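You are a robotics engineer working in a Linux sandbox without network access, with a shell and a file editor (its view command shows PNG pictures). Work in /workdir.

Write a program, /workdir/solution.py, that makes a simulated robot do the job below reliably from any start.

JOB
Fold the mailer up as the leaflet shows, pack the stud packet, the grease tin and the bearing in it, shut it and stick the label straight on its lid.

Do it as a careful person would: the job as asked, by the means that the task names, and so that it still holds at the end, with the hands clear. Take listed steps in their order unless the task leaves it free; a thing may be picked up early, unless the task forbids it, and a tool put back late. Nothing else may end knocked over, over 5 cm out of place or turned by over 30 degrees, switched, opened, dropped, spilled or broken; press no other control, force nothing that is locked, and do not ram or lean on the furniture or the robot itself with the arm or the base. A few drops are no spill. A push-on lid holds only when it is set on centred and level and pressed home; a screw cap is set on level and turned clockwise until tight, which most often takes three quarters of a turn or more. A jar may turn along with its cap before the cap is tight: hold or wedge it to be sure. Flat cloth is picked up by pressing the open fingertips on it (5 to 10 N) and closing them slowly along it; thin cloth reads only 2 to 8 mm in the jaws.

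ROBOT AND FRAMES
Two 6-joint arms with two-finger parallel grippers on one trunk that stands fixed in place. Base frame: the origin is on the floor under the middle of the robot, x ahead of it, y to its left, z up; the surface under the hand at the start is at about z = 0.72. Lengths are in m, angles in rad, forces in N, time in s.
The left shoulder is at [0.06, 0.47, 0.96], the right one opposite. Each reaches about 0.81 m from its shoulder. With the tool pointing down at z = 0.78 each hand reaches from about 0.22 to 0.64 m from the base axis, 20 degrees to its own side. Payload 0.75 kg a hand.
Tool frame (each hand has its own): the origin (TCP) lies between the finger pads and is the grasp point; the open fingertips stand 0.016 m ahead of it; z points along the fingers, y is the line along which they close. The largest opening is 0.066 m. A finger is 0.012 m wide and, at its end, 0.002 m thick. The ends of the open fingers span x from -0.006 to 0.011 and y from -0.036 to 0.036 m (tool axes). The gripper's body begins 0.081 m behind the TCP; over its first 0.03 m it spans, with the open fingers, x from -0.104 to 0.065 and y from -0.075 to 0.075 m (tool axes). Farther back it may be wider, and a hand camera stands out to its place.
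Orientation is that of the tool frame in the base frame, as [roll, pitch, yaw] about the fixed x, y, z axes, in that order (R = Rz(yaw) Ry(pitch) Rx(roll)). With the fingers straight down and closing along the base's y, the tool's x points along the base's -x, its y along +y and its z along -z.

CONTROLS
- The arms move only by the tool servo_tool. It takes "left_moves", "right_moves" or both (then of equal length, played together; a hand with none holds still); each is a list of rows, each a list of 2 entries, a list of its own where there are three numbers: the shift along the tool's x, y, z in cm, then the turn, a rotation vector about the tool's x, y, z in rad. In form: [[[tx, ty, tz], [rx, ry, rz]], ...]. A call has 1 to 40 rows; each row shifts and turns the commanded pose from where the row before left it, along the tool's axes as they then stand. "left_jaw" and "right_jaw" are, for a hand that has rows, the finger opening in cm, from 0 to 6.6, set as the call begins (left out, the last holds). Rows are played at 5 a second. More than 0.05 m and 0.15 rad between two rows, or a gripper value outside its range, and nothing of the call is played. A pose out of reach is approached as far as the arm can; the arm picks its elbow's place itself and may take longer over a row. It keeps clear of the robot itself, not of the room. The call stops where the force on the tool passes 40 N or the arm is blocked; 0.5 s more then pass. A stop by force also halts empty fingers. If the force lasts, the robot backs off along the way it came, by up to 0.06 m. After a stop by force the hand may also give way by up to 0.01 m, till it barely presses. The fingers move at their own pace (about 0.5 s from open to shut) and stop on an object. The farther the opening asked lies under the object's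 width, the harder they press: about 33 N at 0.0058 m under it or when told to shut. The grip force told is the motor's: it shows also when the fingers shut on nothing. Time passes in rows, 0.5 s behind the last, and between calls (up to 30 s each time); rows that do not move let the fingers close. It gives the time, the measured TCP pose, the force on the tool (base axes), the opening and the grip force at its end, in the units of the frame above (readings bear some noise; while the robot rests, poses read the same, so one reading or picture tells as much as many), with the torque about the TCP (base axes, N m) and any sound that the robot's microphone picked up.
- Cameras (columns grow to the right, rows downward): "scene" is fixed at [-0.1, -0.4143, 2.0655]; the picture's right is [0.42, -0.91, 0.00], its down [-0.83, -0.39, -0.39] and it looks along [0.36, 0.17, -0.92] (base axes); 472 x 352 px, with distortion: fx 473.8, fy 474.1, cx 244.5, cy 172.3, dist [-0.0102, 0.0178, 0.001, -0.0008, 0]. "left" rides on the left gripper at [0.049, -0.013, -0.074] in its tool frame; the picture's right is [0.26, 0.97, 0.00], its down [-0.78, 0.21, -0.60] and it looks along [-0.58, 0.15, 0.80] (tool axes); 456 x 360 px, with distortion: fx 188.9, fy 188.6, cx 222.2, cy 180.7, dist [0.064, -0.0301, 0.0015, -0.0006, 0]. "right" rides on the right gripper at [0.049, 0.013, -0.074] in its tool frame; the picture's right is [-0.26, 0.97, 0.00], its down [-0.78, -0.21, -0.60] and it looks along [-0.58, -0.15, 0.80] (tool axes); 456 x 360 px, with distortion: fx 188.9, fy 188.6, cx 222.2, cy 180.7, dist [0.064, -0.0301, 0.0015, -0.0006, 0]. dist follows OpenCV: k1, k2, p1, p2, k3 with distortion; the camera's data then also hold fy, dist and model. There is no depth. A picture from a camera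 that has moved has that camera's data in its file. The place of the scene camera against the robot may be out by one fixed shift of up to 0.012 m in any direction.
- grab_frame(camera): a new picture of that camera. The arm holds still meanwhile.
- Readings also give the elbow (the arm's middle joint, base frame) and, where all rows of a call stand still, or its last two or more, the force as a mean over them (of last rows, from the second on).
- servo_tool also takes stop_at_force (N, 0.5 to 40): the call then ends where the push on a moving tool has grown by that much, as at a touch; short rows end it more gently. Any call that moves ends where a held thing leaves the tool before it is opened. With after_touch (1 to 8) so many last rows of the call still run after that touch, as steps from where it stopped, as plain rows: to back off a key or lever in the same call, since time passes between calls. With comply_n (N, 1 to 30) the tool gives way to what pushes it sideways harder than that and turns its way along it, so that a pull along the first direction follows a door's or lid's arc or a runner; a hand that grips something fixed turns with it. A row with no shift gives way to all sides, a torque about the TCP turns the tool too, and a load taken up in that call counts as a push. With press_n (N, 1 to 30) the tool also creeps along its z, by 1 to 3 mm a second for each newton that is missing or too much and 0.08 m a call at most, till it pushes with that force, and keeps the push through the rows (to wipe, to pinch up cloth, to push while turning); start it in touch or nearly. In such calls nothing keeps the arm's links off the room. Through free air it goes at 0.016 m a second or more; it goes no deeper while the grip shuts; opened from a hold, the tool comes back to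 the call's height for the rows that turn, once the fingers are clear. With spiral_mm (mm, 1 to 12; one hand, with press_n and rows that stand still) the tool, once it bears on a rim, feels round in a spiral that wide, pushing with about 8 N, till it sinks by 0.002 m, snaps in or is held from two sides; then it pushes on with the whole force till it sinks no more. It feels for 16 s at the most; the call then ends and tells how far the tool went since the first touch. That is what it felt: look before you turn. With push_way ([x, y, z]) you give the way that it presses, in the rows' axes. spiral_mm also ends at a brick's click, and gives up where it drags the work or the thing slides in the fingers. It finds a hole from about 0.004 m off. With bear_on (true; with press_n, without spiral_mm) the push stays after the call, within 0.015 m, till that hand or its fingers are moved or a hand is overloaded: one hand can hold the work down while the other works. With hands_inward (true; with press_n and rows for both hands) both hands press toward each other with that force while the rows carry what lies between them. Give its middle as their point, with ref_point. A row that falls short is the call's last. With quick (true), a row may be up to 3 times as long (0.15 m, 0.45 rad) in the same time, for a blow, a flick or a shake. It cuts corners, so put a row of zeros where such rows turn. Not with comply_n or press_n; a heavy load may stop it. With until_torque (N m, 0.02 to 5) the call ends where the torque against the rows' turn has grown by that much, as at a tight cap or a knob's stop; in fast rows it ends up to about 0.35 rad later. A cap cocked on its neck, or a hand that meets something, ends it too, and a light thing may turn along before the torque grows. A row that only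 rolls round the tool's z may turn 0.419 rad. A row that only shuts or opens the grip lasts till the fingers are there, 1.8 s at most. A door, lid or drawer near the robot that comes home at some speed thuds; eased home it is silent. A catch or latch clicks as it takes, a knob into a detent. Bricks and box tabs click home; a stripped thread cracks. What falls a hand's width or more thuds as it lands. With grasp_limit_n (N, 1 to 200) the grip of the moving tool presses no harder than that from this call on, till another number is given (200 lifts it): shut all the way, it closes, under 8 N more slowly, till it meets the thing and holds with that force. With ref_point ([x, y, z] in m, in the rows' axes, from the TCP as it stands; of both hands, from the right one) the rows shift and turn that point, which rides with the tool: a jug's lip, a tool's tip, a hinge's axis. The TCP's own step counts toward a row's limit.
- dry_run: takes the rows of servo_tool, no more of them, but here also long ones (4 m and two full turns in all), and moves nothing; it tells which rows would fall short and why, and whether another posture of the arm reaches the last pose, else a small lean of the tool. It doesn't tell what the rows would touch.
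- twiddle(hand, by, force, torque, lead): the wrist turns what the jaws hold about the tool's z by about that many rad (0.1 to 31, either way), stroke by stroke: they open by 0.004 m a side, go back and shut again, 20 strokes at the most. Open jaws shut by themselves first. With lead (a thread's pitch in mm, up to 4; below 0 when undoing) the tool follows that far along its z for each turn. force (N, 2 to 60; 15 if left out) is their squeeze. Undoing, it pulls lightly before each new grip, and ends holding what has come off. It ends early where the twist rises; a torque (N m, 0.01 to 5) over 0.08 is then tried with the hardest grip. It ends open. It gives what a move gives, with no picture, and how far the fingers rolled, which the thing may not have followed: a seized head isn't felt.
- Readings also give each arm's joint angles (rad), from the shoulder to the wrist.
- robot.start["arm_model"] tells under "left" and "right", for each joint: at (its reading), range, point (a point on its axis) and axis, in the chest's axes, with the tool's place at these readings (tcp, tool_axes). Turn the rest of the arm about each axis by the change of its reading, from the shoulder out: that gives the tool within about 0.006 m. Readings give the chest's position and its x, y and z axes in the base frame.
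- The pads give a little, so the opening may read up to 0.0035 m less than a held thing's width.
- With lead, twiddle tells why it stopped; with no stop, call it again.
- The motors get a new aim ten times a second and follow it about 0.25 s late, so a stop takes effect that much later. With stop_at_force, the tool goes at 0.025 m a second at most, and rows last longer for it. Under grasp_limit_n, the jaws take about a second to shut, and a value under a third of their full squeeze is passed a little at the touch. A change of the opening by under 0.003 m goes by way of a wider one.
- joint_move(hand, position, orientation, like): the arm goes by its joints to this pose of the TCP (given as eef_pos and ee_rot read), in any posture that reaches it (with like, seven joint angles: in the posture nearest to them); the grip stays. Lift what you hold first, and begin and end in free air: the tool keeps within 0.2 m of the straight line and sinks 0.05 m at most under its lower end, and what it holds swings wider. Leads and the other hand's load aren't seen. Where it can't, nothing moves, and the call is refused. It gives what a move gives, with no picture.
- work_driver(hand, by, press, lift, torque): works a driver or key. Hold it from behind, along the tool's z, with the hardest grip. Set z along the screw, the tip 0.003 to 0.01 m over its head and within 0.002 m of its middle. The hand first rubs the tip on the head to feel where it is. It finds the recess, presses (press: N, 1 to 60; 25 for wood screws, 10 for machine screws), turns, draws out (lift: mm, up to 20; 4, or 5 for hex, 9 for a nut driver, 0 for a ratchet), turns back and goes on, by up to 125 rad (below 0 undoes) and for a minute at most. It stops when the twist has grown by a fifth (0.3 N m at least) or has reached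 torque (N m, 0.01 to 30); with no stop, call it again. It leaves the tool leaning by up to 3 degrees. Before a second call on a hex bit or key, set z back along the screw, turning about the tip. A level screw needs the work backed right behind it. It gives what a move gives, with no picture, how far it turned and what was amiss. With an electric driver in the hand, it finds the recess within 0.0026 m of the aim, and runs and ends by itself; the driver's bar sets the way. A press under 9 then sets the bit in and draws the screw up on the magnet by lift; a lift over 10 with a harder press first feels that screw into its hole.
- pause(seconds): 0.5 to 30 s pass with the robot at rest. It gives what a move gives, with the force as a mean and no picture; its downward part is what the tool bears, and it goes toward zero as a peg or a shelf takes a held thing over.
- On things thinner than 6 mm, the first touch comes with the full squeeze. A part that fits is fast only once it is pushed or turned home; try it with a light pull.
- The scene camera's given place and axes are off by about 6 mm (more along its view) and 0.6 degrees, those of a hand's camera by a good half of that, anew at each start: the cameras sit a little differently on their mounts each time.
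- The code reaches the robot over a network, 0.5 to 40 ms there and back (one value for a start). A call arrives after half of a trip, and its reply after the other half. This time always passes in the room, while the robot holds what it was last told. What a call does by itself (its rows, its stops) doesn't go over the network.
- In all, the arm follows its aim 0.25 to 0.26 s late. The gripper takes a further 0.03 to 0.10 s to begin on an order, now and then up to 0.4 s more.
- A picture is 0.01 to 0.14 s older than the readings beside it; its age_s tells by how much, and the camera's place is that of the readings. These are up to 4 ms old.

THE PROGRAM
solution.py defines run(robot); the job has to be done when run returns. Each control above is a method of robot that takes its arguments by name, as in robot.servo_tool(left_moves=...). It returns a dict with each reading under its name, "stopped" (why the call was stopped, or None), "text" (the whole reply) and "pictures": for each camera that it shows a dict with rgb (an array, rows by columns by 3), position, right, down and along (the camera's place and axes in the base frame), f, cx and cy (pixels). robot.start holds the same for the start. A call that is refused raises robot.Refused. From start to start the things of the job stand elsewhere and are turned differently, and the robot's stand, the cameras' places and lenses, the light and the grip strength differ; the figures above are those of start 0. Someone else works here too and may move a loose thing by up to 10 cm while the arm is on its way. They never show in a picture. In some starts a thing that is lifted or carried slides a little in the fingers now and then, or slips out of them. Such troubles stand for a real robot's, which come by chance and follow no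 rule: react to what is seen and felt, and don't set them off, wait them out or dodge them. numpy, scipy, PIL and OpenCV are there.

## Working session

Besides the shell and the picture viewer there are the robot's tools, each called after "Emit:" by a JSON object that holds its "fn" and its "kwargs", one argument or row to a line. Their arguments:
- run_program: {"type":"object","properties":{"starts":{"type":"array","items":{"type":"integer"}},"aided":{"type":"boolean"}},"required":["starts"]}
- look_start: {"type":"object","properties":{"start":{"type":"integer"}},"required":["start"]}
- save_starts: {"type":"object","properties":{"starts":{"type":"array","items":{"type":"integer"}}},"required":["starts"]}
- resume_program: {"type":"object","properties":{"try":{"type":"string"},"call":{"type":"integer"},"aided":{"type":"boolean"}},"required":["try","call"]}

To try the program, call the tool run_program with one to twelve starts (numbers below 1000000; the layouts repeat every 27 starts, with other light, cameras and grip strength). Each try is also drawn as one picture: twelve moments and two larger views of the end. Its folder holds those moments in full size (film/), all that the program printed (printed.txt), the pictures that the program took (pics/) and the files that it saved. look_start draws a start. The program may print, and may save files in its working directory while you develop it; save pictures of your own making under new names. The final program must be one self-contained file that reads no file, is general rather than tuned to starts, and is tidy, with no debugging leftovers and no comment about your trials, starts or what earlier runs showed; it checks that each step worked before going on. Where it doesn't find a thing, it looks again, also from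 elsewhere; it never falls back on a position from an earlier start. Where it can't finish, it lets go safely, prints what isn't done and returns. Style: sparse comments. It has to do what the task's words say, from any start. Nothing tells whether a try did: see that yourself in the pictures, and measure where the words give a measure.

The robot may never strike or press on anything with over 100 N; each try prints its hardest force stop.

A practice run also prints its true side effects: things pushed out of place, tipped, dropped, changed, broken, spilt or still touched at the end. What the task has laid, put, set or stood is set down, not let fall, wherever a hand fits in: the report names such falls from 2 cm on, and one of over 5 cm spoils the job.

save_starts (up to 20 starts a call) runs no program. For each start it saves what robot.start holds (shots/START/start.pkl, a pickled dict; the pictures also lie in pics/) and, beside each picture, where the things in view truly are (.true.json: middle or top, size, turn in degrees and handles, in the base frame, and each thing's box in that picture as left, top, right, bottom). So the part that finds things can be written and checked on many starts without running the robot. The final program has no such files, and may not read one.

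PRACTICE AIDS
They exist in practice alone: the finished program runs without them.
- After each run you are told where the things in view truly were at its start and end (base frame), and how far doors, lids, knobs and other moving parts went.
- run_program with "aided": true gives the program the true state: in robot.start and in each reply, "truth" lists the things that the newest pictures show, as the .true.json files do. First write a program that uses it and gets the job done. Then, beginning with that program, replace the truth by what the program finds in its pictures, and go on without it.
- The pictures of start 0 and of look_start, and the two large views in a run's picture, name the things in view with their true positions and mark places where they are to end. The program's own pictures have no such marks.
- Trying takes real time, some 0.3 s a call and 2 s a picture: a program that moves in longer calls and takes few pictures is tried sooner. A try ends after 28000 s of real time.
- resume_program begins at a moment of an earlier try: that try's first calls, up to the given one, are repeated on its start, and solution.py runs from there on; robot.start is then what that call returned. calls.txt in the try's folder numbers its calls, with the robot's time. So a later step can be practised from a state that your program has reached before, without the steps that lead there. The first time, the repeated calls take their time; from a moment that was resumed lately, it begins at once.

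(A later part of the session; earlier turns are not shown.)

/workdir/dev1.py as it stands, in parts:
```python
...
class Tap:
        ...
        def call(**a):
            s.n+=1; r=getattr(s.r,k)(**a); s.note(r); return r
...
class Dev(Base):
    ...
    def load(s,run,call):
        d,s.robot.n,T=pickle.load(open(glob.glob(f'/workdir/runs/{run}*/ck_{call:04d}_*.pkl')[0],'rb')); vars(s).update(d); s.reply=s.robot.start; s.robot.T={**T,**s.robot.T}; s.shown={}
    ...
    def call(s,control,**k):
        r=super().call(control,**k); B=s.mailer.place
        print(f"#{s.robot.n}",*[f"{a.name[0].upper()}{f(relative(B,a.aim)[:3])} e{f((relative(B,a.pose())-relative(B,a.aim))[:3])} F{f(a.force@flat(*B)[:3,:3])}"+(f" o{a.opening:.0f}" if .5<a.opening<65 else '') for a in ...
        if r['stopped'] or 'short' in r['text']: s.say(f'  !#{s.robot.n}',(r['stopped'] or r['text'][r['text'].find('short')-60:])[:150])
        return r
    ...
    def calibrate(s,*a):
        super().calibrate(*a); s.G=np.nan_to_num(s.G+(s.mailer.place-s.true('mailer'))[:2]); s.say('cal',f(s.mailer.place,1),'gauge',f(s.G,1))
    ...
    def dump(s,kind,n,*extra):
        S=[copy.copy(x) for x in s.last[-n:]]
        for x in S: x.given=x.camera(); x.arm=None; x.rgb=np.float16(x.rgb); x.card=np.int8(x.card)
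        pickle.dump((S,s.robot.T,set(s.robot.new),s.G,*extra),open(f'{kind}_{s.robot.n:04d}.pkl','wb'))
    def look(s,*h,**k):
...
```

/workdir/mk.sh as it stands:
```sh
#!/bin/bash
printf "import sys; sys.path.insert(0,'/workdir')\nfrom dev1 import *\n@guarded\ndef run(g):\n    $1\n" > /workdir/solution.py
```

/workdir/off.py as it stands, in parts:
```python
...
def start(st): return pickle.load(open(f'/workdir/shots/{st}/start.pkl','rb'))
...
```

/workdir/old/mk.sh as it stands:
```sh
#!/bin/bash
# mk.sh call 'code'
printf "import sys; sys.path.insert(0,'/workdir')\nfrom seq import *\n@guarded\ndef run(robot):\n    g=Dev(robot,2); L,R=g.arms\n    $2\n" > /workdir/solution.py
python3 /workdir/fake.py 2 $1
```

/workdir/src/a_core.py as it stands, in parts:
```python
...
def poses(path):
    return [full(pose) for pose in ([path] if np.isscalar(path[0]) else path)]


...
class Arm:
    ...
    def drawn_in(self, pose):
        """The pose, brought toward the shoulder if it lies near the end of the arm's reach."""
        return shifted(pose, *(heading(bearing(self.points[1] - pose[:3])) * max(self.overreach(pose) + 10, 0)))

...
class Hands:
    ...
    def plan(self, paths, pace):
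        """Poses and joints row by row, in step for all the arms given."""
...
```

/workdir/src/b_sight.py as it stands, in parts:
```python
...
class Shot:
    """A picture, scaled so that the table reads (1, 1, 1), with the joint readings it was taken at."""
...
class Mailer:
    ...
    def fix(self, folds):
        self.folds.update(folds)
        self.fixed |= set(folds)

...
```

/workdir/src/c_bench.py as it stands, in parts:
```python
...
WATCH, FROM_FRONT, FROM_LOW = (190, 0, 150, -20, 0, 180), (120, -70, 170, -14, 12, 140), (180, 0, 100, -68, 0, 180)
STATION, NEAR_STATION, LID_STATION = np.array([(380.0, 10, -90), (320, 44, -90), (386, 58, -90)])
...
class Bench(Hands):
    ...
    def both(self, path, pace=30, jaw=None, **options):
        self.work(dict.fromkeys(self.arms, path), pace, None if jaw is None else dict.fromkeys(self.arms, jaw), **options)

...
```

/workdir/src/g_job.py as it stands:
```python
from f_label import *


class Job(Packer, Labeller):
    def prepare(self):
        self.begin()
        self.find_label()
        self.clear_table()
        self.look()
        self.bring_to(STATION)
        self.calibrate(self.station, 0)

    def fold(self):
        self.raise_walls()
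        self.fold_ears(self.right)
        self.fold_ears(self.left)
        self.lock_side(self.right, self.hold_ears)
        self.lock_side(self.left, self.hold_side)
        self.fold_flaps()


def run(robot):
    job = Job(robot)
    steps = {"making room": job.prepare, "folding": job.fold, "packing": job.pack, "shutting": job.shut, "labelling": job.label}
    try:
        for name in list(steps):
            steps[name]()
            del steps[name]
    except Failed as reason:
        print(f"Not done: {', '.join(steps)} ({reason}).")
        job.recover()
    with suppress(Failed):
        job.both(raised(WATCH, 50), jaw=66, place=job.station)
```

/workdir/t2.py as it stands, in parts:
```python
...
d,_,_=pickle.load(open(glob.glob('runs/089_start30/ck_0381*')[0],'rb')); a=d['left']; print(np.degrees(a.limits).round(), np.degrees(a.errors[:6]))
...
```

```bash
cd /workdir && P=runs/111_start93/pics; Q=runs/111_start86/pics; python3 - <<'E'
import cv2,numpy as np
def row(P,ns):
    return np.hstack([cv2.resize(cv2.imread(f'{P}/{n}.png')[20:200,110:340][::-1,::-1],None,fx=1.4,fy=1.4,interpolation=cv2.INTER_CUBIC) for n in ns])
P='runs/111_start93/pics';Q='runs/111_start86/pics'
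im=np.vstack([row(P,['615_left','649_left','669_left','699_left','718_left']),row(P,['616_right','650_right','670_right','700_right','719_right']),row(Q,['655_left','687_left','707_left','725_left','755_left']),row(Q,['656_right','688_right','708_right','726_right','756_right'])])
cv2.imwrite('v/lid.png',(255*(im/255.)**0.7).astype(np.uint8))
E
```

```text
(no output)
```

View /workdir/v/lid.png

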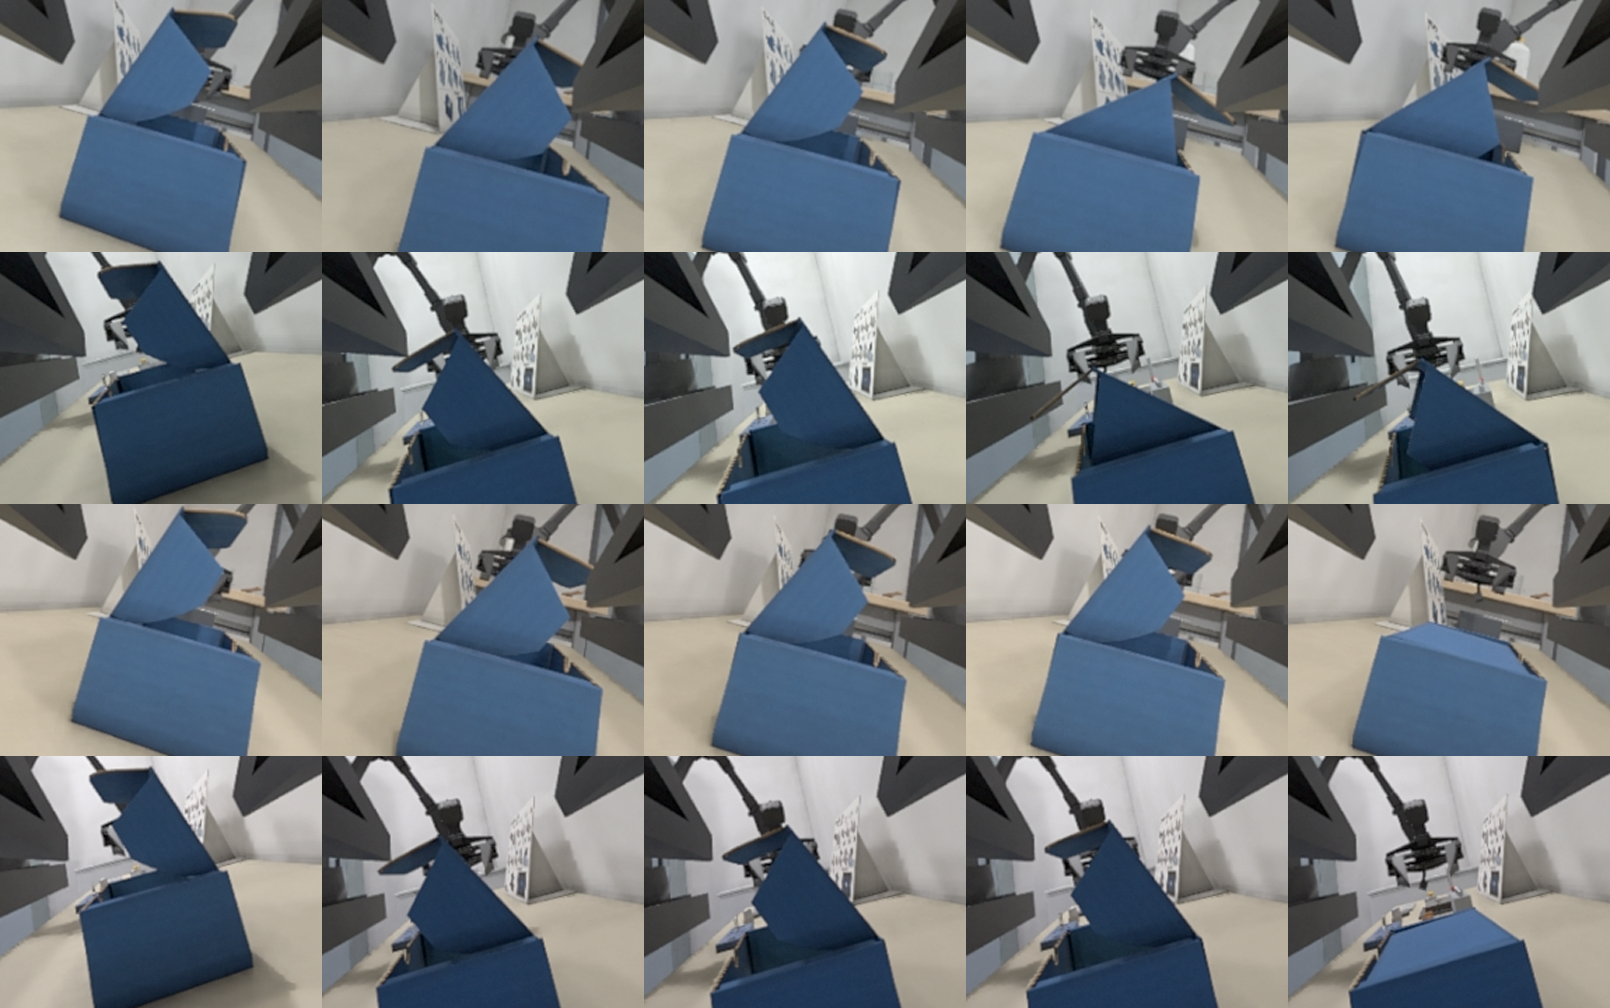

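```bash
cd /workdir && cat > lidcalls.py <<'E'
import sys,glob
for d in sorted(sum((glob.glob(f'runs/{r}_start*') for r in sys.argv[1:]),[])):
    L=[l.split() for l in open(d+'/calls.txt')]
    s=''.join({'servo_tool':'s','grab_frame':'g','pause':'p','joint_move':'j','dry_run':'d'}[l[3]] for l in L)
    i=s.rfind('ggssssssggssgg')
    if i<0: continue
    i+=14; j=s.find('g',i)
    print(d[5:],i,' '.join(f"{float(L[k][1])-float(L[k-1][1]):.1f}"+('' if s[k]=='s' else s[k]) for k in range(i,j)))
E
python3 lidcalls.py 111 100; ls runs/111_start93/ runs/111_start93/film; cat runs/111_start93/pics/615_left.json
```

```text
100_start103 543 5.2 0.8 0.7 0.7 1.4 3.3 2.9 1.0 1.1 0.7 0.8 1.2 1.1 1.2 1.9 1.1 1.2 0.7 15.5p 2.2 1.9 6.5 0.9
100_start105 567 5.2 0.7 0.8 0.8 1.3 3.3 3.0 0.9 0.7 0.8 1.1 1.6 1.2 1.5 2.1 1.1 1.2 0.7 15.5p 2.2 1.9 6.4 0.9
100_start81 559 5.2 0.7 0.7 0.7 1.3 3.6 3.0 0.9 0.7 1.1 0.9 0.8 1.8 1.2 1.3 1.9 1.1 1.2 0.7 15.5p 2.2 2.0 6.7 0.9
100_start82 593 5.3 0.7 1.3 3.4 3.1 1.2 0.7 1.1 0.8 0.7 1.1 1.2 1.9 1.9 1.1 1.2 0.7 15.5p 2.2 1.9 6.5 0.9
100_start83 580 5.2 0.8 0.7 0.7 1.4 3.5 3.0 0.9 1.0 0.7 1.2 0.8 0.7 1.2 1.1 1.4 1.9 1.1 1.2 0.7 15.5p 2.2 1.9 6.5 1.0
100_start84 558 5.3 0.7 1.3 3.3 3.2 0.9 1.2 0.7 0.8 1.2 1.2 1.3 2.0 1.1 1.1 2.2 1.9 6.4 1.0
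100_start89 115 3.0 0.9
100_start90 567 5.3 0.7 1.4 3.3 3.0 0.9 0.8 0.7 1.8 2.1 1.0 2.9 1.3 2.2 1.1 1.1 2.2 2.0 6.5 0.9
100_start91 542 5.2 0.7 0.8 0.7 1.4 3.4 2.9 1.0 0.7 0.8 1.8 1.1 1.2 1.3 2.2 1.2 1.1 0.8 15.5p 2.2 1.9 6.5 1.0
100_start95 582 5.3 0.7 0.8 0.7 1.4 3.3 3.0 1.0 0.7 0.8 1.1 1.3 1.1 1.2 2.0 1.1 1.4 0.7 15.5p 2.2 2.0 6.4 0.9
100_start96 548 5.3 0.7 0.7 0.7 1.6 3.3 2.9 0.9 1.3 0.8 0.7 1.6 1.2 1.1 1.9 1.1 1.2 0.7 15.5p 2.1 1.9 6.4 0.9
100_start97 556 5.2 0.8 0.7 0.7 1.3 3.4 2.9 0.9 0.7 0.8 1.1 1.1 1.1 1.9 0.7 2.2 1.2 1.1 0.7 15.5p 2.2 1.9 6.4 0.9
111_start109 598 5.2 0.8 0.8 0.7 1.3 3.5 3.0 0.9 1.2 1.6 1.1 1.7 0.7 0.9 1.9 1.1 1.2 0.8 15.5p 2.1 2.2 6.2 0.9
111_start111 572 5.2 0.7 0.8 0.7 1.3 3.5 3.0 0.9 1.4 1.1 2.0 1.9 1.3 2.1 2.0 1.2 1.1 2.1 2.0 6.2 0.9
111_start117 573 5.2 0.8 1.3 3.4 2.9 0.9 0.7 0.7 1.2 1.1 1.1 1.7 1.3 2.1 1.1 1.1 0.7 15.5p 2.2 2.1 6.4 0.9
111_start62 562 5.2 0.7 0.8 0.7 1.3 3.3 2.9 1.0 0.7 0.7 1.1 1.1 1.9 1.2 0.7 0.7 2.1 1.1 1.1 0.8 15.5p 2.1 1.9 6.5 0.9
111_start78 596 5.3 0.8 0.7 0.8 1.3 3.4 3.0 0.9 0.8 0.7 1.2 1.4 1.7 1.3 1.4 2.2 0.8 0.7 2.3 1.2 1.1 0.8 15.5p 2.2 1.9 6.5 1.0
111_start85 572 5.2 0.7 0.8 0.7 1.3 3.3 3.1 1.1 0.7 1.1 1.1 1.1 1.1 1.9 1.1 1.1 0.7 15.6p 2.1 1.9 6.3 1.0
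111_start86 606 5.4 0.7 1.3 3.4 3.1 1.0 1.2 1.6 0.8 0.7 1.2 1.6 1.2 0.9 0.8 1.6 0.7 0.8 1.9 1.1 1.2 2.1 2.0 6.4 0.9
111_start87 550 5.3 0.7 0.9 0.7 1.3 3.4 2.9 1.0 0.7 0.8 1.7 1.5 1.7 1.6 1.4 0.7 1.1 2.0 1.1 1.1 0.8 15.5p 2.1 2.0 6.4 0.9
111_start92 552 5.3 0.7 0.7 0.8 1.3 3.6 2.9 0.9 0.8 1.1 1.7 1.2 1.4 1.6 1.7 0.7 0.7 2.0 1.1 1.1 0.8 15.5p 2.1 2.0 6.4 0.9
111_start93 568 5.3 0.7 0.8 0.7 1.3 3.4 2.9 0.9 0.8 0.7 1.5 0.9 1.6 1.4 0.7 0.7 1.7 1.3 1.2 1.6 2.2 1.1 1.1 2.2 2.1 6.5 0.9
111_start99 572 5.2 0.7 0.8 0.8 1.3 3.4 2.9 1.0 0.7 0.7 1.2 1.1 1.7 1.2 0.7 0.8 1.9 1.1 1.2 0.7 15.5p 2.2 1.9 6.4 0.9
runs/111_start93/:
calls.txt
film
film.png
pics
printed.txt
solution.py

runs/111_start93/film:
00_0s.png
01_50s.png
02_94s.png
03_166s.png
04_233s.png
05_331s.png
06_470s.png
07_658s.png
08_861s.png
09_1065s.png
10_1255s.png
11_1461s.png
{"position": [0.3708, 0.338, 0.8091], "right": [0.9599, 0.1485, -0.2376], "down": [0.1905, 0.2757, 0.9421], "along": [0.2054, -0.9496, 0.2365], "f": 188.9, "cx": 222.2, "cy": 180.7, "fy": 188.6, "dist": [0.064, -0.0301, 0.0015, -0.0006, 0], "model": "radial", "age_s": 0.023}
```

```bash
cd /workdir && cat src/b_sight.py
```

```text
from a_core import *


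def unit(vectors):
    return vectors / (np.linalg.norm(vectors, axis=-1, keepdims=True) + 1e-9)


def grid(xs, ys, z=0):
    x, y = np.meshgrid(xs, ys, indexing="ij")
    return np.dstack([x, y, np.full(x.shape, z)]).astype(float)


class Shot:
    """A picture, scaled so that the table reads (1, 1, 1), with the joint readings it was taken at."""

    def __init__(self, picture, arm=None):
        self.rgb = picture["rgb"].astype(np.float32)
        self.focal = np.array([picture["f"], picture.get("fy", picture["f"])])
        self.centre = np.array([picture["cx"], picture["cy"]])
        self.dist = np.array(picture.get("dist", np.zeros(5)), float)
        self.arm = arm
        self.given = camera_frame(picture)
        if arm:
            self.q = arm.solve(self.given @ inverse(arm.mount), arm.q, 0 * SPREAD)[0]
        table = self.rgb[self.cover([grid(np.linspace(200, 630, 9), np.linspace(-550, 450, 19))]) > 0]
        table = table[table[:, 0] > 1.04 * table[:, 2]]
        self.rgb /= np.median(table[table[:, 0] > 0.65 * np.percentile(table[:, 0], 95)], 0) if len(table) > 500 else (160, 150, 125)
        card, other = card_or_other(self.rgb)[1:]
        self.card = card.astype(np.float32) - other

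    def camera(self, errors=None):
        if not self.arm:
            return self.given
        errors = self.arm.errors if errors is None else errors
        return self.arm.tool(self.q, errors) @ nudge(errors[13:]) @ self.arm.mount

    def project(self, points, camera=None):
        x, y, z = np.moveaxis(carry(inverse(self.camera() if camera is None else camera), points), -1, 0)
        x, y = x / np.maximum(z, 1), y / np.maximum(z, 1)
        k1, k2, p1, p2, k3 = self.dist
        r = np.minimum(x * x + y * y, 2.7)
        k = 1 + r * (k1 + r * (k2 + r * k3)) + 2 * np.clip(p1 * y + p2 * x, -0.1, 0.1)
        return np.stack([x * k + p2 * r, y * k + p1 * r], -1) * self.focal + self.centre

    def cover(self, bodies, camera=None):
        """The pixels that these convex bodies cover."""
        camera = self.camera() if camera is None else camera
        mask = np.zeros(self.rgb.shape[:2], np.float32)
        for body in bodies:
            pixels = self.project(body.reshape(-1, 3), camera)
            cv2.fillConvexPoly(mask, cv2.convexHull(np.int32(8 * pixels)), 1, shift=3)
        return mask

    def edges(self, pixels, normals, width, classify):
        """Search along each normal for the edge that classify(colours) = (level, inside, outside) describes."""
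        steps = np.arange(-width - 5, width + 5.1, 0.5)
        level, inside, outside = classify(sample(self.rgb, pixels[:, None] + normals[:, None] * steps[:, None]))
        slope = gaussian_filter1d(level, 1.5, axis=1, order=1)
        fits = (np.roll(inside, 5, 1) | np.roll(inside, 10, 1)) & np.roll(outside, -5, 1) & (np.abs(steps) <= width)
        rows, best = np.arange(len(pixels)), np.argmax(slope * fits, 1).clip(1)
        before, peak, after = (slope[rows, best + k] for k in (-1, 0, 1))
        found = fits[rows, best] & (peak > 0.015) & (peak >= before) & (peak >= after)
        offset = steps[best] + found * (before - after) / 4 / np.minimum(before - 2 * peak + after, -1e-9)
        return found, pixels + normals * offset[:, None]


def sample(image, pixels):
    rows = np.float32(pixels.reshape(len(pixels), -1, 2).clip(-9, 9999))
    return cv2.remap(image, rows, None, cv2.INTER_LINEAR).reshape(pixels.shape[:-1] + image.shape[2:])


def card_or_other(colours):
    red, blue = colours[..., 0], colours[..., 2]
    return red, blue > 1.9 * red + 0.05, (blue < 1.5 * red) & (red > 0.5)


def outline_points(corners, step):
    """Points along an outline and the way that it runs at each."""
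    points, ways = [], []
    for a, b in zip(corners, np.roll(corners, -1, 0)):
        length = np.linalg.norm(b - a)
        count = int(length / step)
        points += [a + (b - a) * (k + 0.5) / count for k in range(count)]
        ways += [(b - a) / length] * count
    return np.array(points), np.array(ways)


class Panel:
    """A convex piece of the blank; its first two corners lie on its hinge."""

    def __init__(self, parent, corners, flip=(1, 1)):
        self.parent = parent
        self.corners = np.c_[np.array(corners) * flip, np.full(len(corners), 1.5)]
        self.axis = unit(self.corners[1] - self.corners[0]) * np.prod(flip)
        self.body = np.r_[self.corners - 1.5 * Z, self.corners + 1.5 * Z]
        self.points, self.ways = outline_points(self.corners, 5)


def blank():
    def strip(near, far, half, far_half):
        return [(near, half), (near, -half), (far, -far_half), (far, far_half)]

    ear = [(85, 110), (85, 55), (131, 55), (131, 94), (107.4, 107.5)]
    wing = [(77, 204), (77, 114), (90, 116.8), (102.8, 125), (116.5, 139.2), (128, 156), (128, 185.6)]
    tuck = [(71.6, 212.7), (71.5, 247.4), (65.7, 259), (53.3, 265)]
    panels = {
        "base": Panel(None, strip(-88.2, 88.2, 51.5, 51.5)),
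        "front": Panel("base", [(-85, 51.5), (85, 51.5), (85, 111.5), (-85, 111.5)], (1, -1)),
        "back": Panel("base", [(-85, 51.5), (85, 51.5), (85, 112.4), (-85, 112.4)]),
        "lid": Panel("back", [(-77, 112.4), (77, 112.4), (77, 212.7), (-77, 212.7)]),
        "tuck": Panel("lid", [(-71.6, 212.7)] + tuck + [(-u, v) for u, v in tuck[:0:-1]]),
    }
    for side in (1, -1):
        panels["front ear", side] = Panel("front", ear, (side, -1))
        panels["back ear", side] = Panel("back", ear, (side, 1))
        panels["wing", side] = Panel("lid", wing, (side, 1))
        panels["outer", side] = Panel("base", strip(88.2, 149.3, 52.3, 52.3), (side, 1))
        panels["top", side] = Panel(("outer", side), strip(149.3, 156.1, 48.4, 48.1), (side, 1))
        panels["inner", side] = Panel(("top", side), strip(156.1, 215, 48.1, 45), (side, 1))
    return panels


PANELS = blank()


class Mailer:
    """Where the mailer lies and how far each hinge is folded."""

    def __init__(self, place):
        self.place = np.array(place, float)
        self.folds = dict.fromkeys(PANELS, 0.0)
        self.fixed = set()

    def fix(self, folds):
        self.folds.update(folds)
        self.fixed |= set(folds)

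    def lifted(self, name):
        return dict(zip(PANELS, self.bodies()))[name][:, 2].max() > 9.5

    def frames(self, place=None, folds=()):
        folds = {**self.folds, **dict(folds)}
        frames = {None: flat(*(self.place if place is None else place))}
        for name, panel in PANELS.items():
            frames[name] = frames[panel.parent] @ swing(panel.corners[0], panel.axis, folds[name])
        return np.array([frames[name] for name in PANELS])

    def bodies(self, folds=()):
        return [carry(a, panel.body) for a, panel in zip(self.frames(folds=folds), PANELS.values())]

    def locate(self, shots):
        """Find the flat blank anywhere on the table, with some slack for each picture."""
        step, rim, best = 8, 40, -np.inf
        table = grid(range(-100, 800, step), range(-700, 500, step))
        maps = [sample(shot.card, shot.project(table)) for shot in shots]
        for yaw in range(-180, 180, 6):
            shape = np.zeros((2 * rim + 1,) * 2, np.float32)
            for panel in PANELS.values():
                cv2.fillConvexPoly(shape, np.int32(carry(flat(0, 0, yaw), panel.corners)[:, 1::-1] / step + rim + 0.5), 1)
            shape = 2 * shape - cv2.dilate(shape, np.ones((13, 13)))
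            scores = [cv2.filter2D(seen, -1, shape, borderType=cv2.BORDER_CONSTANT) for seen in maps]
            scores = sum(cv2.dilate(score, np.ones((9, 9))) + score / 10 for score in scores)
            if scores.max() > best:
                best, self.place = scores.max(), table.reshape(-1, 3)[scores.argmax()] + yaw * Z

    def hunt(self, shots, span, angle, step=8):
        """Try places all round and take the one at which the most card is seen."""
        inner = [carry(a, panel.points[::5] * 0.85 + panel.corners.mean(0) * 0.15) for a, panel in zip(self.frames((0, 0, 0)), PANELS.values())]
        shifts = grid(*[np.arange(-span, span + 1, step)] * 2).reshape(-1, 1, 3)
        best = -np.inf
        x, y, middle = self.place
        for yaw in middle + np.arange(-angle, angle + 1, step / 2):
            points = carry(flat(x, y, yaw), np.vstack(inner)) + shifts
            scores = sum(sample(shot.card, shot.project(points)).sum(1) for shot in shots) - np.abs(shifts).sum((1, 2)) / 100
            if scores.max() > best:
                best, self.place = scores.max(), shifts[scores.argmax(), 0] + (x, y, yaw)

    def gauge(self, shots, options):
        """Of these sets of hinge angles, take the one that suits the card in the pictures best."""
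        def score(folds):
            bodies = self.bodies(folds)
            return sum((shot.card * shot.cover(bodies)).sum() for shot in shots) - sum(abs(folds[name] - self.folds[name]) for name in folds)
        self.folds.update(max(options, key=score))

    def outline(self, shot, camera, width):
        """The silhouette as (panel, point, pixel at which it is seen, normal), and how much of it was missed."""
        mask, parts = shot.cover(self.bodies(), camera), []
        for index, (a, panel) in enumerate(zip(self.frames(), PANELS.values())):
            eye = inverse(a) @ camera
            pixels = shot.project(panel.points, eye)
            normals = unit(shot.project(panel.points + panel.ways, eye) - pixels)[:, ::-1] * (1, -1)
            normals *= np.sign(((pixels - shot.project(panel.points * 0.9 + panel.corners.mean(0) * 0.1, eye)) * normals).sum(1))[:, None]
            points = panel.points + 1.5 * Z * np.sign(((shot.project(panel.points + Z, eye) - pixels) * normals).sum(1))[:, None]
            parts.append((np.full(len(points), index), points, shot.project(points, eye), normals))
        panels, points, pixels, normals = map(np.concatenate, zip(*parts))
        free = (sample(mask, pixels + 2.5 * normals) + sample(mask, pixels + 5 * normals)) == 0
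        found, seen = shot.edges(pixels, normals, width, card_or_other)
        missed = free & ~found & (sample(shot.card, pixels + 5 * normals) * sample(shot.card, pixels - 5 * normals) > 0.5)
        return [part[free & found] for part in (panels, points, seen, normals)], missed.sum()

    def fit(self, shots, names):
        """Refine the place and the hinges named. Tells the share of the silhouette that agrees."""
        guess = state = np.r_[self.place, [self.folds[name] for name in names]]
        spread = np.r_[20, 20, 10, [10] * len(names)]
        cameras = [shot.camera() for shot in shots]

        def misfit(state):
            frames = self.frames(state[:3], zip(names, state[3:]))
            return np.concatenate([offsets(shot, camera, frames, seen) for shot, camera, (seen, _) in zip(shots, cameras, outlines)])

        for width in (14, 9, 5, 3):
            outlines = [self.outline(shot, camera, width) for shot, camera in zip(shots, cameras)]
            state = least_squares(lambda s: np.r_[softened(misfit(s), width / 4), 3 * (s - guess) / spread], state, max_nfev=8).x
            self.place = state[:3]
            self.folds.update(zip(names, state[3:]))
        misses = np.abs(misfit(state))
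        return np.sum(misses < 2) / (len(misses) + sum(missed for _, missed in outlines) + 10)

    def sighting(self, shot, widths):
        """Where the camera stood against the mailer and a weight for it, or None where the outline doesn't fit."""
        first, frames, change = shot.camera(), self.frames(), np.zeros(6)
        spread = np.repeat([30, 0.1], 3)
        for width in widths:
            seen, missed = self.outline(shot, first @ nudge(change), width)
            fit = least_squares(lambda c: np.r_[softened(offsets(shot, first @ nudge(c), frames, seen), max(0.4, width / 6)), c / spread], change, x_scale=spread, max_nfev=15)
            change = fit.x
        camera = first @ nudge(change)
        good = np.sum(np.abs(offsets(shot, camera, frames, seen)) < 1)
        if good < max(60, 0.75 * (len(seen[0]) + missed)):
            return None
        doubt = np.linalg.inv(fit.jac.T @ fit.jac) + np.diag(np.repeat([0.3, 0.001], 3) ** 2)
        return inverse(flat(*self.place)) @ camera, np.linalg.cholesky(np.linalg.inv(doubt)).T


def offsets(shot, camera, frames, outline):
    panels, points, seen, normals = outline
    world = np.einsum("nij,nj->ni", frames[panels, :3, :3], points) + frames[panels, :3, 3]
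    return ((shot.project(world, camera) - seen) * normals).sum(1)


def softened(misses, scale):
    return np.sign(misses) * scale * np.sqrt(np.log1p((misses / scale) ** 2))


def green(colours):
    over_red, under_blue = np.moveaxis(np.diff(colours), -1, 0)
    return (over_red > np.minimum(0.03 + colours[..., 0] / 4, 0.12)) & (over_red > under_blue)


def orange(colours):
    red, blue = colours[..., 0], colours[..., 2]
    return red - blue > np.minimum(0.08 + 0.6 * blue, 0.2)


def white(colours):
    red, blue = colours[..., 0], colours[..., 2]
    return cv2.morphologyEx(np.uint8((blue > 1.08 * red) & (blue < 1.5 * red) & (blue > 0.62)), cv2.MORPH_CLOSE, np.ones((5, 5)))


def dark(colours):
    return colours[..., 0] < 0.62 * cv2.dilate(colours[..., 0], np.ones((45, 45)))


def paper(colours):
    return white(colours) & cv2.morphologyEx(np.uint8(~dark(colours)), cv2.MORPH_CLOSE, np.ones((9, 9)))


def slate(colours):
    red, blue = colours[..., 0], colours[..., 2]
    return (blue > 1.1 * red + 0.06) & (blue < 1.9 * red) & dark(colours)


def grooves(colours):
    return cv2.morphologyEx(np.log(colours.sum(-1) + 0.2), cv2.MORPH_BLACKHAT, np.ones((5, 5))) > 0.13


def patch(u, v, half_u, half_v):
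    return (np.abs(u) < half_u) & (np.abs(v) < half_v)


def ring(u, v, inner, outer):
    return (np.hypot(u, v) >= inner) & (np.hypot(u, v) < outer)


# How each thing looks from above: a feature, where it shows and where it doesn't.
LOOKS = {
    "grease tin": lambda u, v: [(green, ring(u, v, 0, 22.5), ring(u, v, 23, 29))],
    "bearing": lambda u, v: [(grooves, ring(u, v, 11, 14), ring(u, v, 15.5, 19))],
    "stud packet": lambda u, v: [(orange, patch(u, v - 13.5, 35, 4.5), patch(u, v - 13.5, 42, 11)), (white, patch(u, v + 4, 32, 10), patch(u, v - 30, 32, 8))],
    "label": lambda u, v: [(paper, patch(u, v, 25, 37.5), patch(u, v + 20, 75, 70)), (slate, patch(u, v - 35, 50, 43), patch(u, v - 12, 25, 25))],
    "peeled label": lambda u, v: [(white, patch(u, v, 25, 37.5), patch(u, v, 36, 52))],
}
YAWS = {"stud packet": range(0, 360, 4), "label": range(-270, 90, 6), "peeled label": range(-30, 31, 3)}


def spot(shot, name, xs, ys, plane):
    """How well the thing shows within these bounds on a plane, from 0 to 1, and its (x, y, yaw)."""
    step, rim = 1.5, 64
    points = grid(*[np.arange(low - rim * step, high + rim * step, step) for low, high in (xs, ys)])
    colours = sample(shot.rgb, shot.project(carry(plane, points)))
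    around = grid(*[step * np.arange(-rim, rim + 1)] * 2)
    features = {feature: np.float32(feature(colours)) for feature, *_ in LOOKS[name](0, 0)}
    best = -1, None
    for yaw in YAWS.get(name, [0]):
        scores = 1
        for feature, shows, hides in LOOKS[name](around[..., :2] @ heading(yaw), around[..., :2] @ heading(yaw + 90)):
            shows, hides = (shows & ~hides, hides) if shows.sum() > hides.sum() and not (hides & ~shows).any() else (shows, hides & ~shows)
            match = cv2.filter2D(features[feature], -1, np.float32(shows / shows.sum() - hides / hides.sum()))
            scores = scores * match[rim:-rim, rim:-rim].clip(0) ** (1 / len(features))
        if scores.max() > best[0]:
            best = scores.max(), np.r_[points[rim:-rim, rim:-rim].reshape(-1, 3)[scores.argmax(), :2], yaw]
    return best


def fit_label(shot, place, plane):
    """The label's place and height over a plane by its outline, and the share of that outline which was seen."""
    camera = inverse(plane) @ shot.camera()
    points, ways = outline_points(np.array([(-25, -37.5, 0), (25, -37.5, 0), (25, 37.5, 0), (-25, 37.5, 0)]), 2.5)

    def pixels(state, points):
        return shot.project(carry(flat(*state[:3]), points) + state[3] * Z, camera)

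    def classify(colours):
        blue = colours[..., 2]
        return -blue - colours[..., 0] / 2, (blue > 0.6) & (blue > 1.05 * colours[..., 0]), blue > 0.25

    state = guess = np.r_[place, 0]
    for width in (10, 6, 3, 2):
        at = pixels(state, points)
        normals = unit(pixels(state, points + ways) - at)[:, ::-1] * (-1, 1)
        found, seen = shot.edges(at, normals, width, classify)
        fit = least_squares(lambda s: np.r_[((pixels(s, points) - seen) * normals)[found].sum(1), (s - guess) / 20], state, loss="cauchy", f_scale=width / 6)
        state = fit.x
    return state[:3], state[3], np.sum(np.abs(fit.fun[:-4]) < 0.7) / len(points)


def stand_edge(shots):
    """The x at which the front edge of the robot's own stand is seen."""
    def classify(colours):
        red, blue = colours[..., 0], colours[..., 2]
        return -np.log(red + blue + 0.1), (blue > 1.1 * red) & (blue < 1.7 * red), blue < 0.5

    points, xs = grid([STAND_X], np.arange(-330, 331, 10), STAND_Z)[0], [STAND_X]
    for shot in shots:
        if 40 < shot.camera()[0, 3] - STAND_X < 2.2 * (shot.camera()[2, 3] - STAND_Z):
            at = shot.project(points)
            normals = unit(shot.project(points + V) - at)[:, ::-1] * (-1, 1)
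            found, seen = shot.edges(at, normals, 16, classify)
            xs += list(STAND_X + ((seen - at) * normals).sum(1)[found] / ((shot.project(points + U) - at) * normals).sum(1)[found])
    return np.median(xs)
```

```bash
cd /workdir && cp solution.py old/solution_111.py; ls -t *.py | head -20; for r in 101 102 103 104 105 106 107 108 109 110; do d=$(ls -d runs/${r}_* | head -1); echo "== $d"; tail -n +5 $d/solution.py | head -12 | cut -c1-260; done
```

```text
lidcalls.py
solution.py
t_moved.py
dev1.py
pl.py
t_wall.py
t_things.py
t_find3.py
t_find.py
t_find2.py
t2.py
t_glare.py
t1.py
exp1.py
inside.py
near.py
fake.py
pn.py
t_lab.py
t_lab2.py
== runs/101_start84
    g.prepare(); g.fold(); g.pack(); g.shut(); g.label(); g.look(); g.say('DONE')
== runs/102_start95
    g.load('101_start95',602); R=g.right
    h=g.measure_label(); label=g.things['label']; g.say(h,label)
    points = np.r_[carry(flat(*label), FEEDER), STAND[np.abs(STAND[:, 1] - label[1]) < 200] - h * Z]
    for v in (-30,30):
      for lean in range(30,56,5):
        o=[]
        for tilt in range(0,40,5):
            room = min(9, *(clearance(placed(facing(label, v), shifted(label_pinch(v, lean, tilt), u)), points, LABEL_JAW) for u in (0, 10)))
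            ok='.'
            if room>0:
                for m in (0,5,10,20):
                    try:
== runs/103_start95
    g.load('101_start95',602); g.label(); g.say(g.pinches); g.look(); g.say('DONE')
== runs/104_start89
    g.adopt('101_start89',473); L=g.left; name='stud packet'; self=g
    g.things['grease tin']=np.array([587.,287,0]); g.things['bearing']=np.array([588.,235,0]); g.mailer.place=np.array([386.,54,-90])
    shot,=g.shoot(L); g.notice(shot,name,(177,650),(130,450)); g.say(g.things[name])
    way = unit((400, 0.7 * self.things[name][1] - 30) - self.things[name][:2])
    point, obstacles = self.things[name][:2] + 8 * way, self.obstacles(name)
    options = [(cost + lean, arm, pose, easing) for arm in self.arms for easing in (0.3, 0.2, 0)
               for cost, lean, pose in self.stances(arm, point, range(0, 60, 4), obstacles, 16, 0)]
    for _, arm, pose, easing in sorted(options, key=lambda option: option[0]):
        end = shifted(pose, *(65 * way), 0, *(-easing * pose[3:5]))
        if self.feasible(arm, self.route(arm, raised(end, 60)) + [raised(pose, 15), pose, end], obstacles, 0):
            g.say(pose,end)
            self.travel(arm, raised(end, 60), 0)
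== runs/105_start89
    g.adopt('101_start89',473); L=g.left; name='stud packet'; self=g
    g.things['grease tin']=np.array([587.,287,0]); g.things['bearing']=np.array([588.,235,0]); g.mailer.place=np.array([386.,54,-90])
    shot,=g.shoot(L); g.notice(shot,name,(177,690),(130,520)); g.say(g.things[name])
    way = unit((400, 0.7 * self.things[name][1] - 30) - self.things[name][:2])
    point, obstacles = self.things[name][:2] + 8 * way, self.obstacles(name)
    options = [(cost + lean, arm, pose, easing) for arm in self.arms for easing in (0.3, 0.2, 0)
               for cost, lean, pose in self.stances(arm, point, range(0, 60, 4), obstacles, 16, 0)]
    for _, arm, pose, easing in sorted(options, key=lambda option: option[0]):
        end = shifted(pose, *(65 * way), 0, *(-easing * pose[3:5]))
        if self.feasible(arm, self.route(arm, raised(end, 60)) + [raised(pose, 15), pose, end], obstacles, 0):
            g.say(pose,end)
            self.travel(arm, raised(end, 60), 0)
== runs/106_start90
    g.adopt('101_start90',555); g.look('lid','tuck',views=[FROM_LOW]); g.lower_lid(); g.look('lid','tuck',views=[FROM_LOW])
== runs/107_start90
    g.adopt('101_start90',555); L,R=g.arms; look=lambda: g.look('lid','tuck',views=[FROM_LOW]); look()
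    g.pin_side(R)
    p=[full((*carry(lid_frame(a),(0,2,75)),-50,0,180)) for a in (10,30,50,70,90)]
    g.go(L,[shifted(p[0],150,20,20),shifted(p[0],0,20,20)],jaw=0); g.go(L,p+[pushing(p[-1],0,0,-20)],5); g.peek(); g.wait(15); g.go(L,[p[3],p[2],p[1],shifted(p[1],150,0,20)],8)
    g.mailer.folds.update({"lid": 91, "tuck": 88}); look()
    g.raise_lid(); look()
    g.lower_lid(); look(); g.square_up(); look()
== runs/108_start90
    g.adopt('101_start90',555); L,R=g.arms; look=lambda: g.look('lid','tuck',views=[FROM_LOW]); look()
    g.pin_side(R)
    p=[full((*carry(lid_frame(a),(0,2,75)),-50,0,180)) for a in (10,30,50,70,82)]
    g.go(L,[shifted(p[0],150,20,20),shifted(p[0],0,20,20)],jaw=0); g.go(L,p,5); g.peek(); g.go(L,[p[3],p[2],p[1],shifted(p[1],150,0,20)],8)
    g.go(R,OFF_SIDE_TOP); look()
    g.lower_lid(); look()
    g.raise_lid(); look()
    g.lower_lid(); look(); g.square_up(); look()
== runs/109_start90
    g.adopt('101_start90',555); L,R=g.arms; look=lambda: g.look('lid','tuck',views=[FROM_LOW]); look()
    g.lower_lid(); look()
== runs/110_start90
    g.adopt('101_start90',555); L,R=g.arms; look=lambda: g.look('lid','tuck',views=[FROM_LOW]); look()
    g.pin_side(R)
    p=[full((*carry(lid_frame(a),(0,2,75)),-50,0,180)) for a in (10,30,50,70,90)]
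    g.go(L,[shifted(p[0],150,20,20),shifted(p[0],0,20,20)],jaw=0); g.go(L,p+[pushing(p[-1],0,0,-20)],5); g.peek(); g.wait(15); g.go(L,[p[3],p[2],p[1],shifted(p[1],150,0,20)],8)
    g.mailer.folds.update({"lid": 91, "tuck": 88}); look()
    g.raise_lid(); look()
    g.lower_lid(); look()
```

Emit:
{"fn": "save_starts", "kwargs": {
  "starts": [93,86,68,111]
}}

```text
shots/93: start.pkl, pics/000_scene.true.json, pics/000_right.true.json, pics/000_left.true.json
shots/86: start.pkl, pics/000_scene.true.json, pics/000_right.true.json, pics/000_left.true.json
shots/68: start.pkl, pics/000_scene.true.json, pics/000_right.true.json, pics/000_left.true.json
shots/111: start.pkl, pics/000_scene.true.json, pics/000_right.true.json, pics/000_left.true.json
```

```bash
cd /workdir && cat > rebuild.py <<'E'
"""rebuild.py RUN_startN call... : calibration and mailer state from an unaided run's pictures, as checkpoints"""
import sys,glob,json,re,pickle; sys.path.insert(0,'/workdir/src')
from g_job import *
np.set_printoptions(suppress=True,precision=1,linewidth=200)
def pictures(run):
    L=[l.split() for l in open(f'/workdir/runs/{run}/calls.txt')]
    s=''.join(l[3][0] for l in L); G=[int(l[0]) for l in L if l[3]=='grab_frame']
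    P=sorted(glob.glob(f'/workdir/runs/{run}/pics/*.png'),key=lambda p:int(re.findall(r'(\d+)_[a-z]+\.png',p)[0])); P=[p for p in P if '/000_' not in p]
    return s,dict(zip(G,P))
def pic(p): return dict(json.load(open(p[:-4]+'.json')),rgb=cv2.imread(p)[...,::-1])
class R: pass
class Re(Job):
    def __init__(s,run):
        r=R(); r.start=pickle.load(open(f'/workdir/shots/{run.split("start")[1]}/start.pkl','rb')); super().__init__(r); s.seq,s.P=pictures(run); s.n=0
        for a in s.arms: a.aim=a.drawn_in(a.aim)
        s.both((220, 0, 260, 0, 0, 90), place=(320, -90, -90)); s.calibrate((320,-90,-90),60)
        s.n=s.seq.rfind('ssgg'*8); s.calibrate(STATION,0)
    def move(s,paths,*a,**k):
        for arm,rows in s.plan({a:poses(p) for a,p in paths.items()},60).items(): arm.aim,arm.aim_q=rows[-1]; arm.q=arm.aim_q
    def shoot(s,*arms):
        o=[]
        for a in arms: s.n=min(k for k in s.P if k>s.n); assert a.name in s.P[s.n]; o.append(Shot(pic(s.P[s.n]),a))
        return o
    def boxed(s):
        m=s.mailer; s.station=LID_STATION; m.place=LID_STATION.copy(); m.folds.update(front=89,back=88,lid=15,tuck=64)
        for d in (1,-1): m.fix({(n,d):88 for n in ('outer','top','inner','front ear','back ear')}); m.folds['wing',d]=92
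if __name__=='__main__':
    run=sys.argv[1]; g=Re(run); g.boxed()
    for i,c in enumerate(map(int,sys.argv[2:])):
        g.n=c-7
        g.look('lid','tuck',views=[FROM_LOW]); print(g.n,g.mailer.place,{k:round(float(v)) for k,v in g.mailer.folds.items() if k not in g.mailer.fixed})
        for sh,*_ in g.sightings: sh.rgb=sh.card=None
        pickle.dump(({k:v for k,v in vars(g).items() if k not in ('robot','reply','seq','P','n')},c,{}),open(f'/workdir/runs/{run}/ck_{c:04d}_re.pkl','wb'))
        g.mailer.folds.update({"lid": 91, "tuck": 88, ("wing", -1): 90, ("wing", 1): 90})
    for a in g.arms: print(a.name,np.degrees(a.errors[:6]),a.errors[6:9])
E
(python3 rebuild.py 111_start93 568 601 620 649 668 687 > /tmp/a 2>&1 &  python3 rebuild.py 111_start86 606 637 656 674 > /tmp/b 2>&1 & python3 rebuild.py 111_start111 572 601 > /tmp/c 2>&1; wait); cat /tmp/a /tmp/b /tmp/c
```

```text
568 [384.2  52.1 -88.9] {'base': 0, 'front': 88, 'back': 91, 'lid': 19, 'tuck': 64, ('wing', 1): 90, ('wing', -1): 90}
601 [373.3  62.5 -85.1] {'base': 0, 'front': 88, 'back': 92, 'lid': 30, 'tuck': 79, ('wing', 1): 89, ('wing', -1): 89}
620 [374.5  64.2 -82.9] {'base': 0, 'front': 88, 'back': 92, 'lid': 23, 'tuck': 79, ('wing', 1): 89, ('wing', -1): 89}
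649 [389.1  71.7 -80.2] {'base': 0, 'front': 92, 'back': 92, 'lid': 53, 'tuck': 63, ('wing', 1): 89, ('wing', -1): 89}
668 [395.   75.8 -77. ] {'base': 0, 'front': 92, 'back': 86, 'lid': 52, 'tuck': 64, ('wing', 1): 88, ('wing', -1): 88}
687 [395.8  76.6 -76.3] {'base': 0, 'front': 92, 'back': 86, 'lid': 51, 'tuck': 70, ('wing', 1): 90, ('wing', -1): 88}
left [ 0.4 -0.2  0.5 -1.3  0.2  0.2] [ 0.8 -1.8 -2.3]
right [-0.5 -0.  -0.1  1.8  2.2 -2.6] [ 4.7  1.8 -1.4]
606 [394.   57.3 -89.9] {'base': 0, 'front': 90, 'back': 91, 'lid': 19, 'tuck': 63, ('wing', 1): 91, ('wing', -1): 90}
637 [386.1  67.6 -89.9] {'base': 0, 'front': 89, 'back': 92, 'lid': 31, 'tuck': 75, ('wing', 1): 91, ('wing', -1): 89}
656 [387.   68.6 -88.6] {'base': 0, 'front': 90, 'back': 88, 'lid': 30, 'tuck': 76, ('wing', 1): 89, ('wing', -1): 89}
674 [387.1  68.6 -88.6] {'base': 0, 'front': 89, 'back': 88, 'lid': 28, 'tuck': 76, ('wing', 1): 89, ('wing', -1): 88}
left [ 0.5 -0.3  0.   0.8 -0.8  1.3] [ 2.2 -4.1 -1.2]
right [-0.   0.1  0.1 -2.6  3.8  2.9] [ 4.2  4.1 -1.7]
572 [389.6  52.3 -91.1] {'base': 0, 'front': 90, 'back': 92, 'lid': 17, 'tuck': 64, ('wing', 1): 92, ('wing', -1): 89}
Traceback (most recent call last):
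  File "/workdir/rebuild.py", line 31, in <module>
    g.look('lid','tuck',views=[FROM_LOW]); print(g.n,g.mailer.place,{k:round(float(v)) for k,v in g.mailer.folds.items() if k not in g.mailer.fixed})
    ~~~~~~^^^^^^^^^^^^^^^^^^^^^^^^^^^^^^^
  File "/workdir/src/c_bench.py", line 110, in look
    shots += self.shoot(*arms)
             ~~~~~~~~~~^^^^^^^
  File "/workdir/rebuild.py", line 22, in shoot
    for a in arms: s.n=min(k for k in s.P if k>s.n); assert a.name in s.P[s.n]; o.append(Shot(pic(s.P[s.n]),a))
                                                            ^^^^^^^^^^^^^^^^^^
AssertionError
```

```bash
cd /workdir && ./mk.sh "g.adopt('111_start93',568); L,R=g.arms; look=lambda: g.look('lid','tuck',views=[FROM_LOW]); g.G=(g.mailer.place-g.true('mailer'))[:2]; g.G=np.nan_to_num(g.G); g.say(g.G)\n    g.lower_lid(); look()"; cat lg.sh
```

```text
#!/bin/bash
# lg.sh RUN_START first last
awk -v a=$2 -v b=$3 '{ if (match($0,/^#[0-9]+/)) n=substr($0,2,RLENGTH-1)+0; if (n>=a && n<=b) print }' /workdir/runs/$1/log.txt | cut -c1-${W:-170}
```

Emit:
{"fn": "resume_program", "kwargs": {
  "try": "111_start93",
  "call": 568,
  "aided": true
}}

```text
start 93: the program ran to its end; ended at 1109 s after 42 calls; force stops 0; side effects: none; picture: runs/113_start93/film.png
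truly, at the start (base frame, m): mailer middle [0.308, -0.155, 0.721], turned -78.0 degrees; stud packet middle [0.469, 0.206, 0.728], turned -116.0 degrees; mailer inside top [0.312, -0.154, 0.723], turned -78.0 degrees; grease tin middle [0.351, 0.119, 0.728], turned -58.0 degrees; bearing middle [0.431, 0.095, 0.728], turned 130.0 degrees; label middle [0.362, -0.467, 0.795], turned -79.0 degrees; mailer right back ear middle [0.409, -0.244, 0.721], turned to 0.0 degrees (shut 90.0, open 0.0); mailer right outer wall middle [0.333, -0.272, 0.721], turned to -0.0 degrees (shut 90.0, open 0.0); mailer right wall top middle [0.34, -0.305, 0.721], turned to -0.0 degrees (shut 90.0, open 0.0); mailer right lid wing middle [0.488, -0.219, 0.721], turned to 0.0 degrees (shut 90.0, open 0.0); mailer back wall middle [0.389, -0.138, 0.721], turned to -0.0 degrees (shut 90.0, open 0.0); mailer right inner wall middle [0.346, -0.337, 0.721], turned to -0.0 degrees (shut 90.0, open 0.0); mailer lid middle [0.467, -0.122, 0.721], turned to -0.0 degrees (shut 90.0, open 0.0); mailer right front ear middle [0.251, -0.277, 0.721], turned to -0.0 degrees (shut 90.0, open 0.0); mailer left inner wall middle [0.27, 0.027, 0.721], turned to -0.0 degrees (shut 90.0, open 0.0); label feeder middle [0.406, -0.458, 0.757], turned -79.0 degrees
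truly, at the end (base frame, m): label middle [0.362, -0.467, 0.795], turned -79.0 degrees; mailer left wall top middle [0.385, 0.137, 0.783], turned to 88.4 degrees (shut 90.0, open 0.0); mailer right wall top middle [0.39, -0.034, 0.783], turned to 86.6 degrees (shut 90.0, open 0.0); mailer right outer wall middle [0.39, -0.037, 0.752], turned to 89.5 degrees (shut 90.0, open 0.0); mailer left outer wall middle [0.385, 0.14, 0.752], turned to 89.5 degrees (shut 90.0, open 0.0); mailer right lid wing middle [0.391, -0.025, 0.758], turned to 92.2 degrees (shut 90.0, open 0.0); mailer right inner wall middle [0.39, -0.03, 0.753], turned to 92.7 degrees (shut 90.0, open 0.0); mailer left inner wall middle [0.385, 0.133, 0.753], turned to 90.9 degrees (shut 90.0, open 0.0); mailer left lid wing middle [0.387, 0.127, 0.758], turned to 94.6 degrees (shut 90.0, open 0.0); mailer lid middle [0.388, 0.052, 0.78], turned to 91.3 degrees (shut 90.0, open 0.0); mailer back wall middle [0.438, 0.053, 0.752], turned to 91.2 degrees (shut 90.0, open 0.0); mailer tuck flap middle [0.338, 0.05, 0.751], turned to 88.2 degrees (shut 90.0, open 0.0); mailer front wall middle [0.334, 0.05, 0.752], turned to 85.9 degrees (shut 90.0, open 0.0); spacer bush middle [0.358, 0.5, 0.731], turned -90.0 degrees; punch plate middle [0.258, 0.51, 0.746], turned -90.0 degrees; label feeder middle [0.406, -0.458, 0.757], turned -79.0 degrees
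truly, parts that move: mailer right back ear turns from 90 (shut) to 0 (open) degrees: 0 at the start, -5.2 to 157 on the way, 89.5 at the end; mailer right outer wall turns from 90 (shut) to 0 (open) degrees: -0 at the start, -4.7 to 90.5 on the way, 89.5 at the end; mailer right wall top turns from 90 (shut) to 0 (open) degrees: -0 at the start, -1.2 to 97.6 on the way, 86.6 at the end; mailer right lid wing turns from 90 (shut) to 0 (open) degrees: 0 at the start, -3.3 to 172 on the way, 92.2 at the end; mailer back wall turns from 90 (shut) to 0 (open) degrees: -0 at the start, -0.1 to 91.3 on the way, 91.2 at the end; mailer right inner wall turns from 90 (shut) to 0 (open) degrees: -0 at the start, -0 to 107.4 on the way, 92.7 at the end; mailer lid turns from 90 (shut) to 0 (open) degrees: -0 at the start, -2.9 to 91.4 on the way, 91.3 at the end; mailer right front ear turns from 90 (shut) to 0 (open) degrees: -0 at the start, -14.5 to 172 on the way, 89.4 at the end
```

```bash
cd /workdir; cat runs/112_*/log.txt | cut -c1-220
```

```text
cat: 'runs/112_*/log.txt': No such file or directory
```

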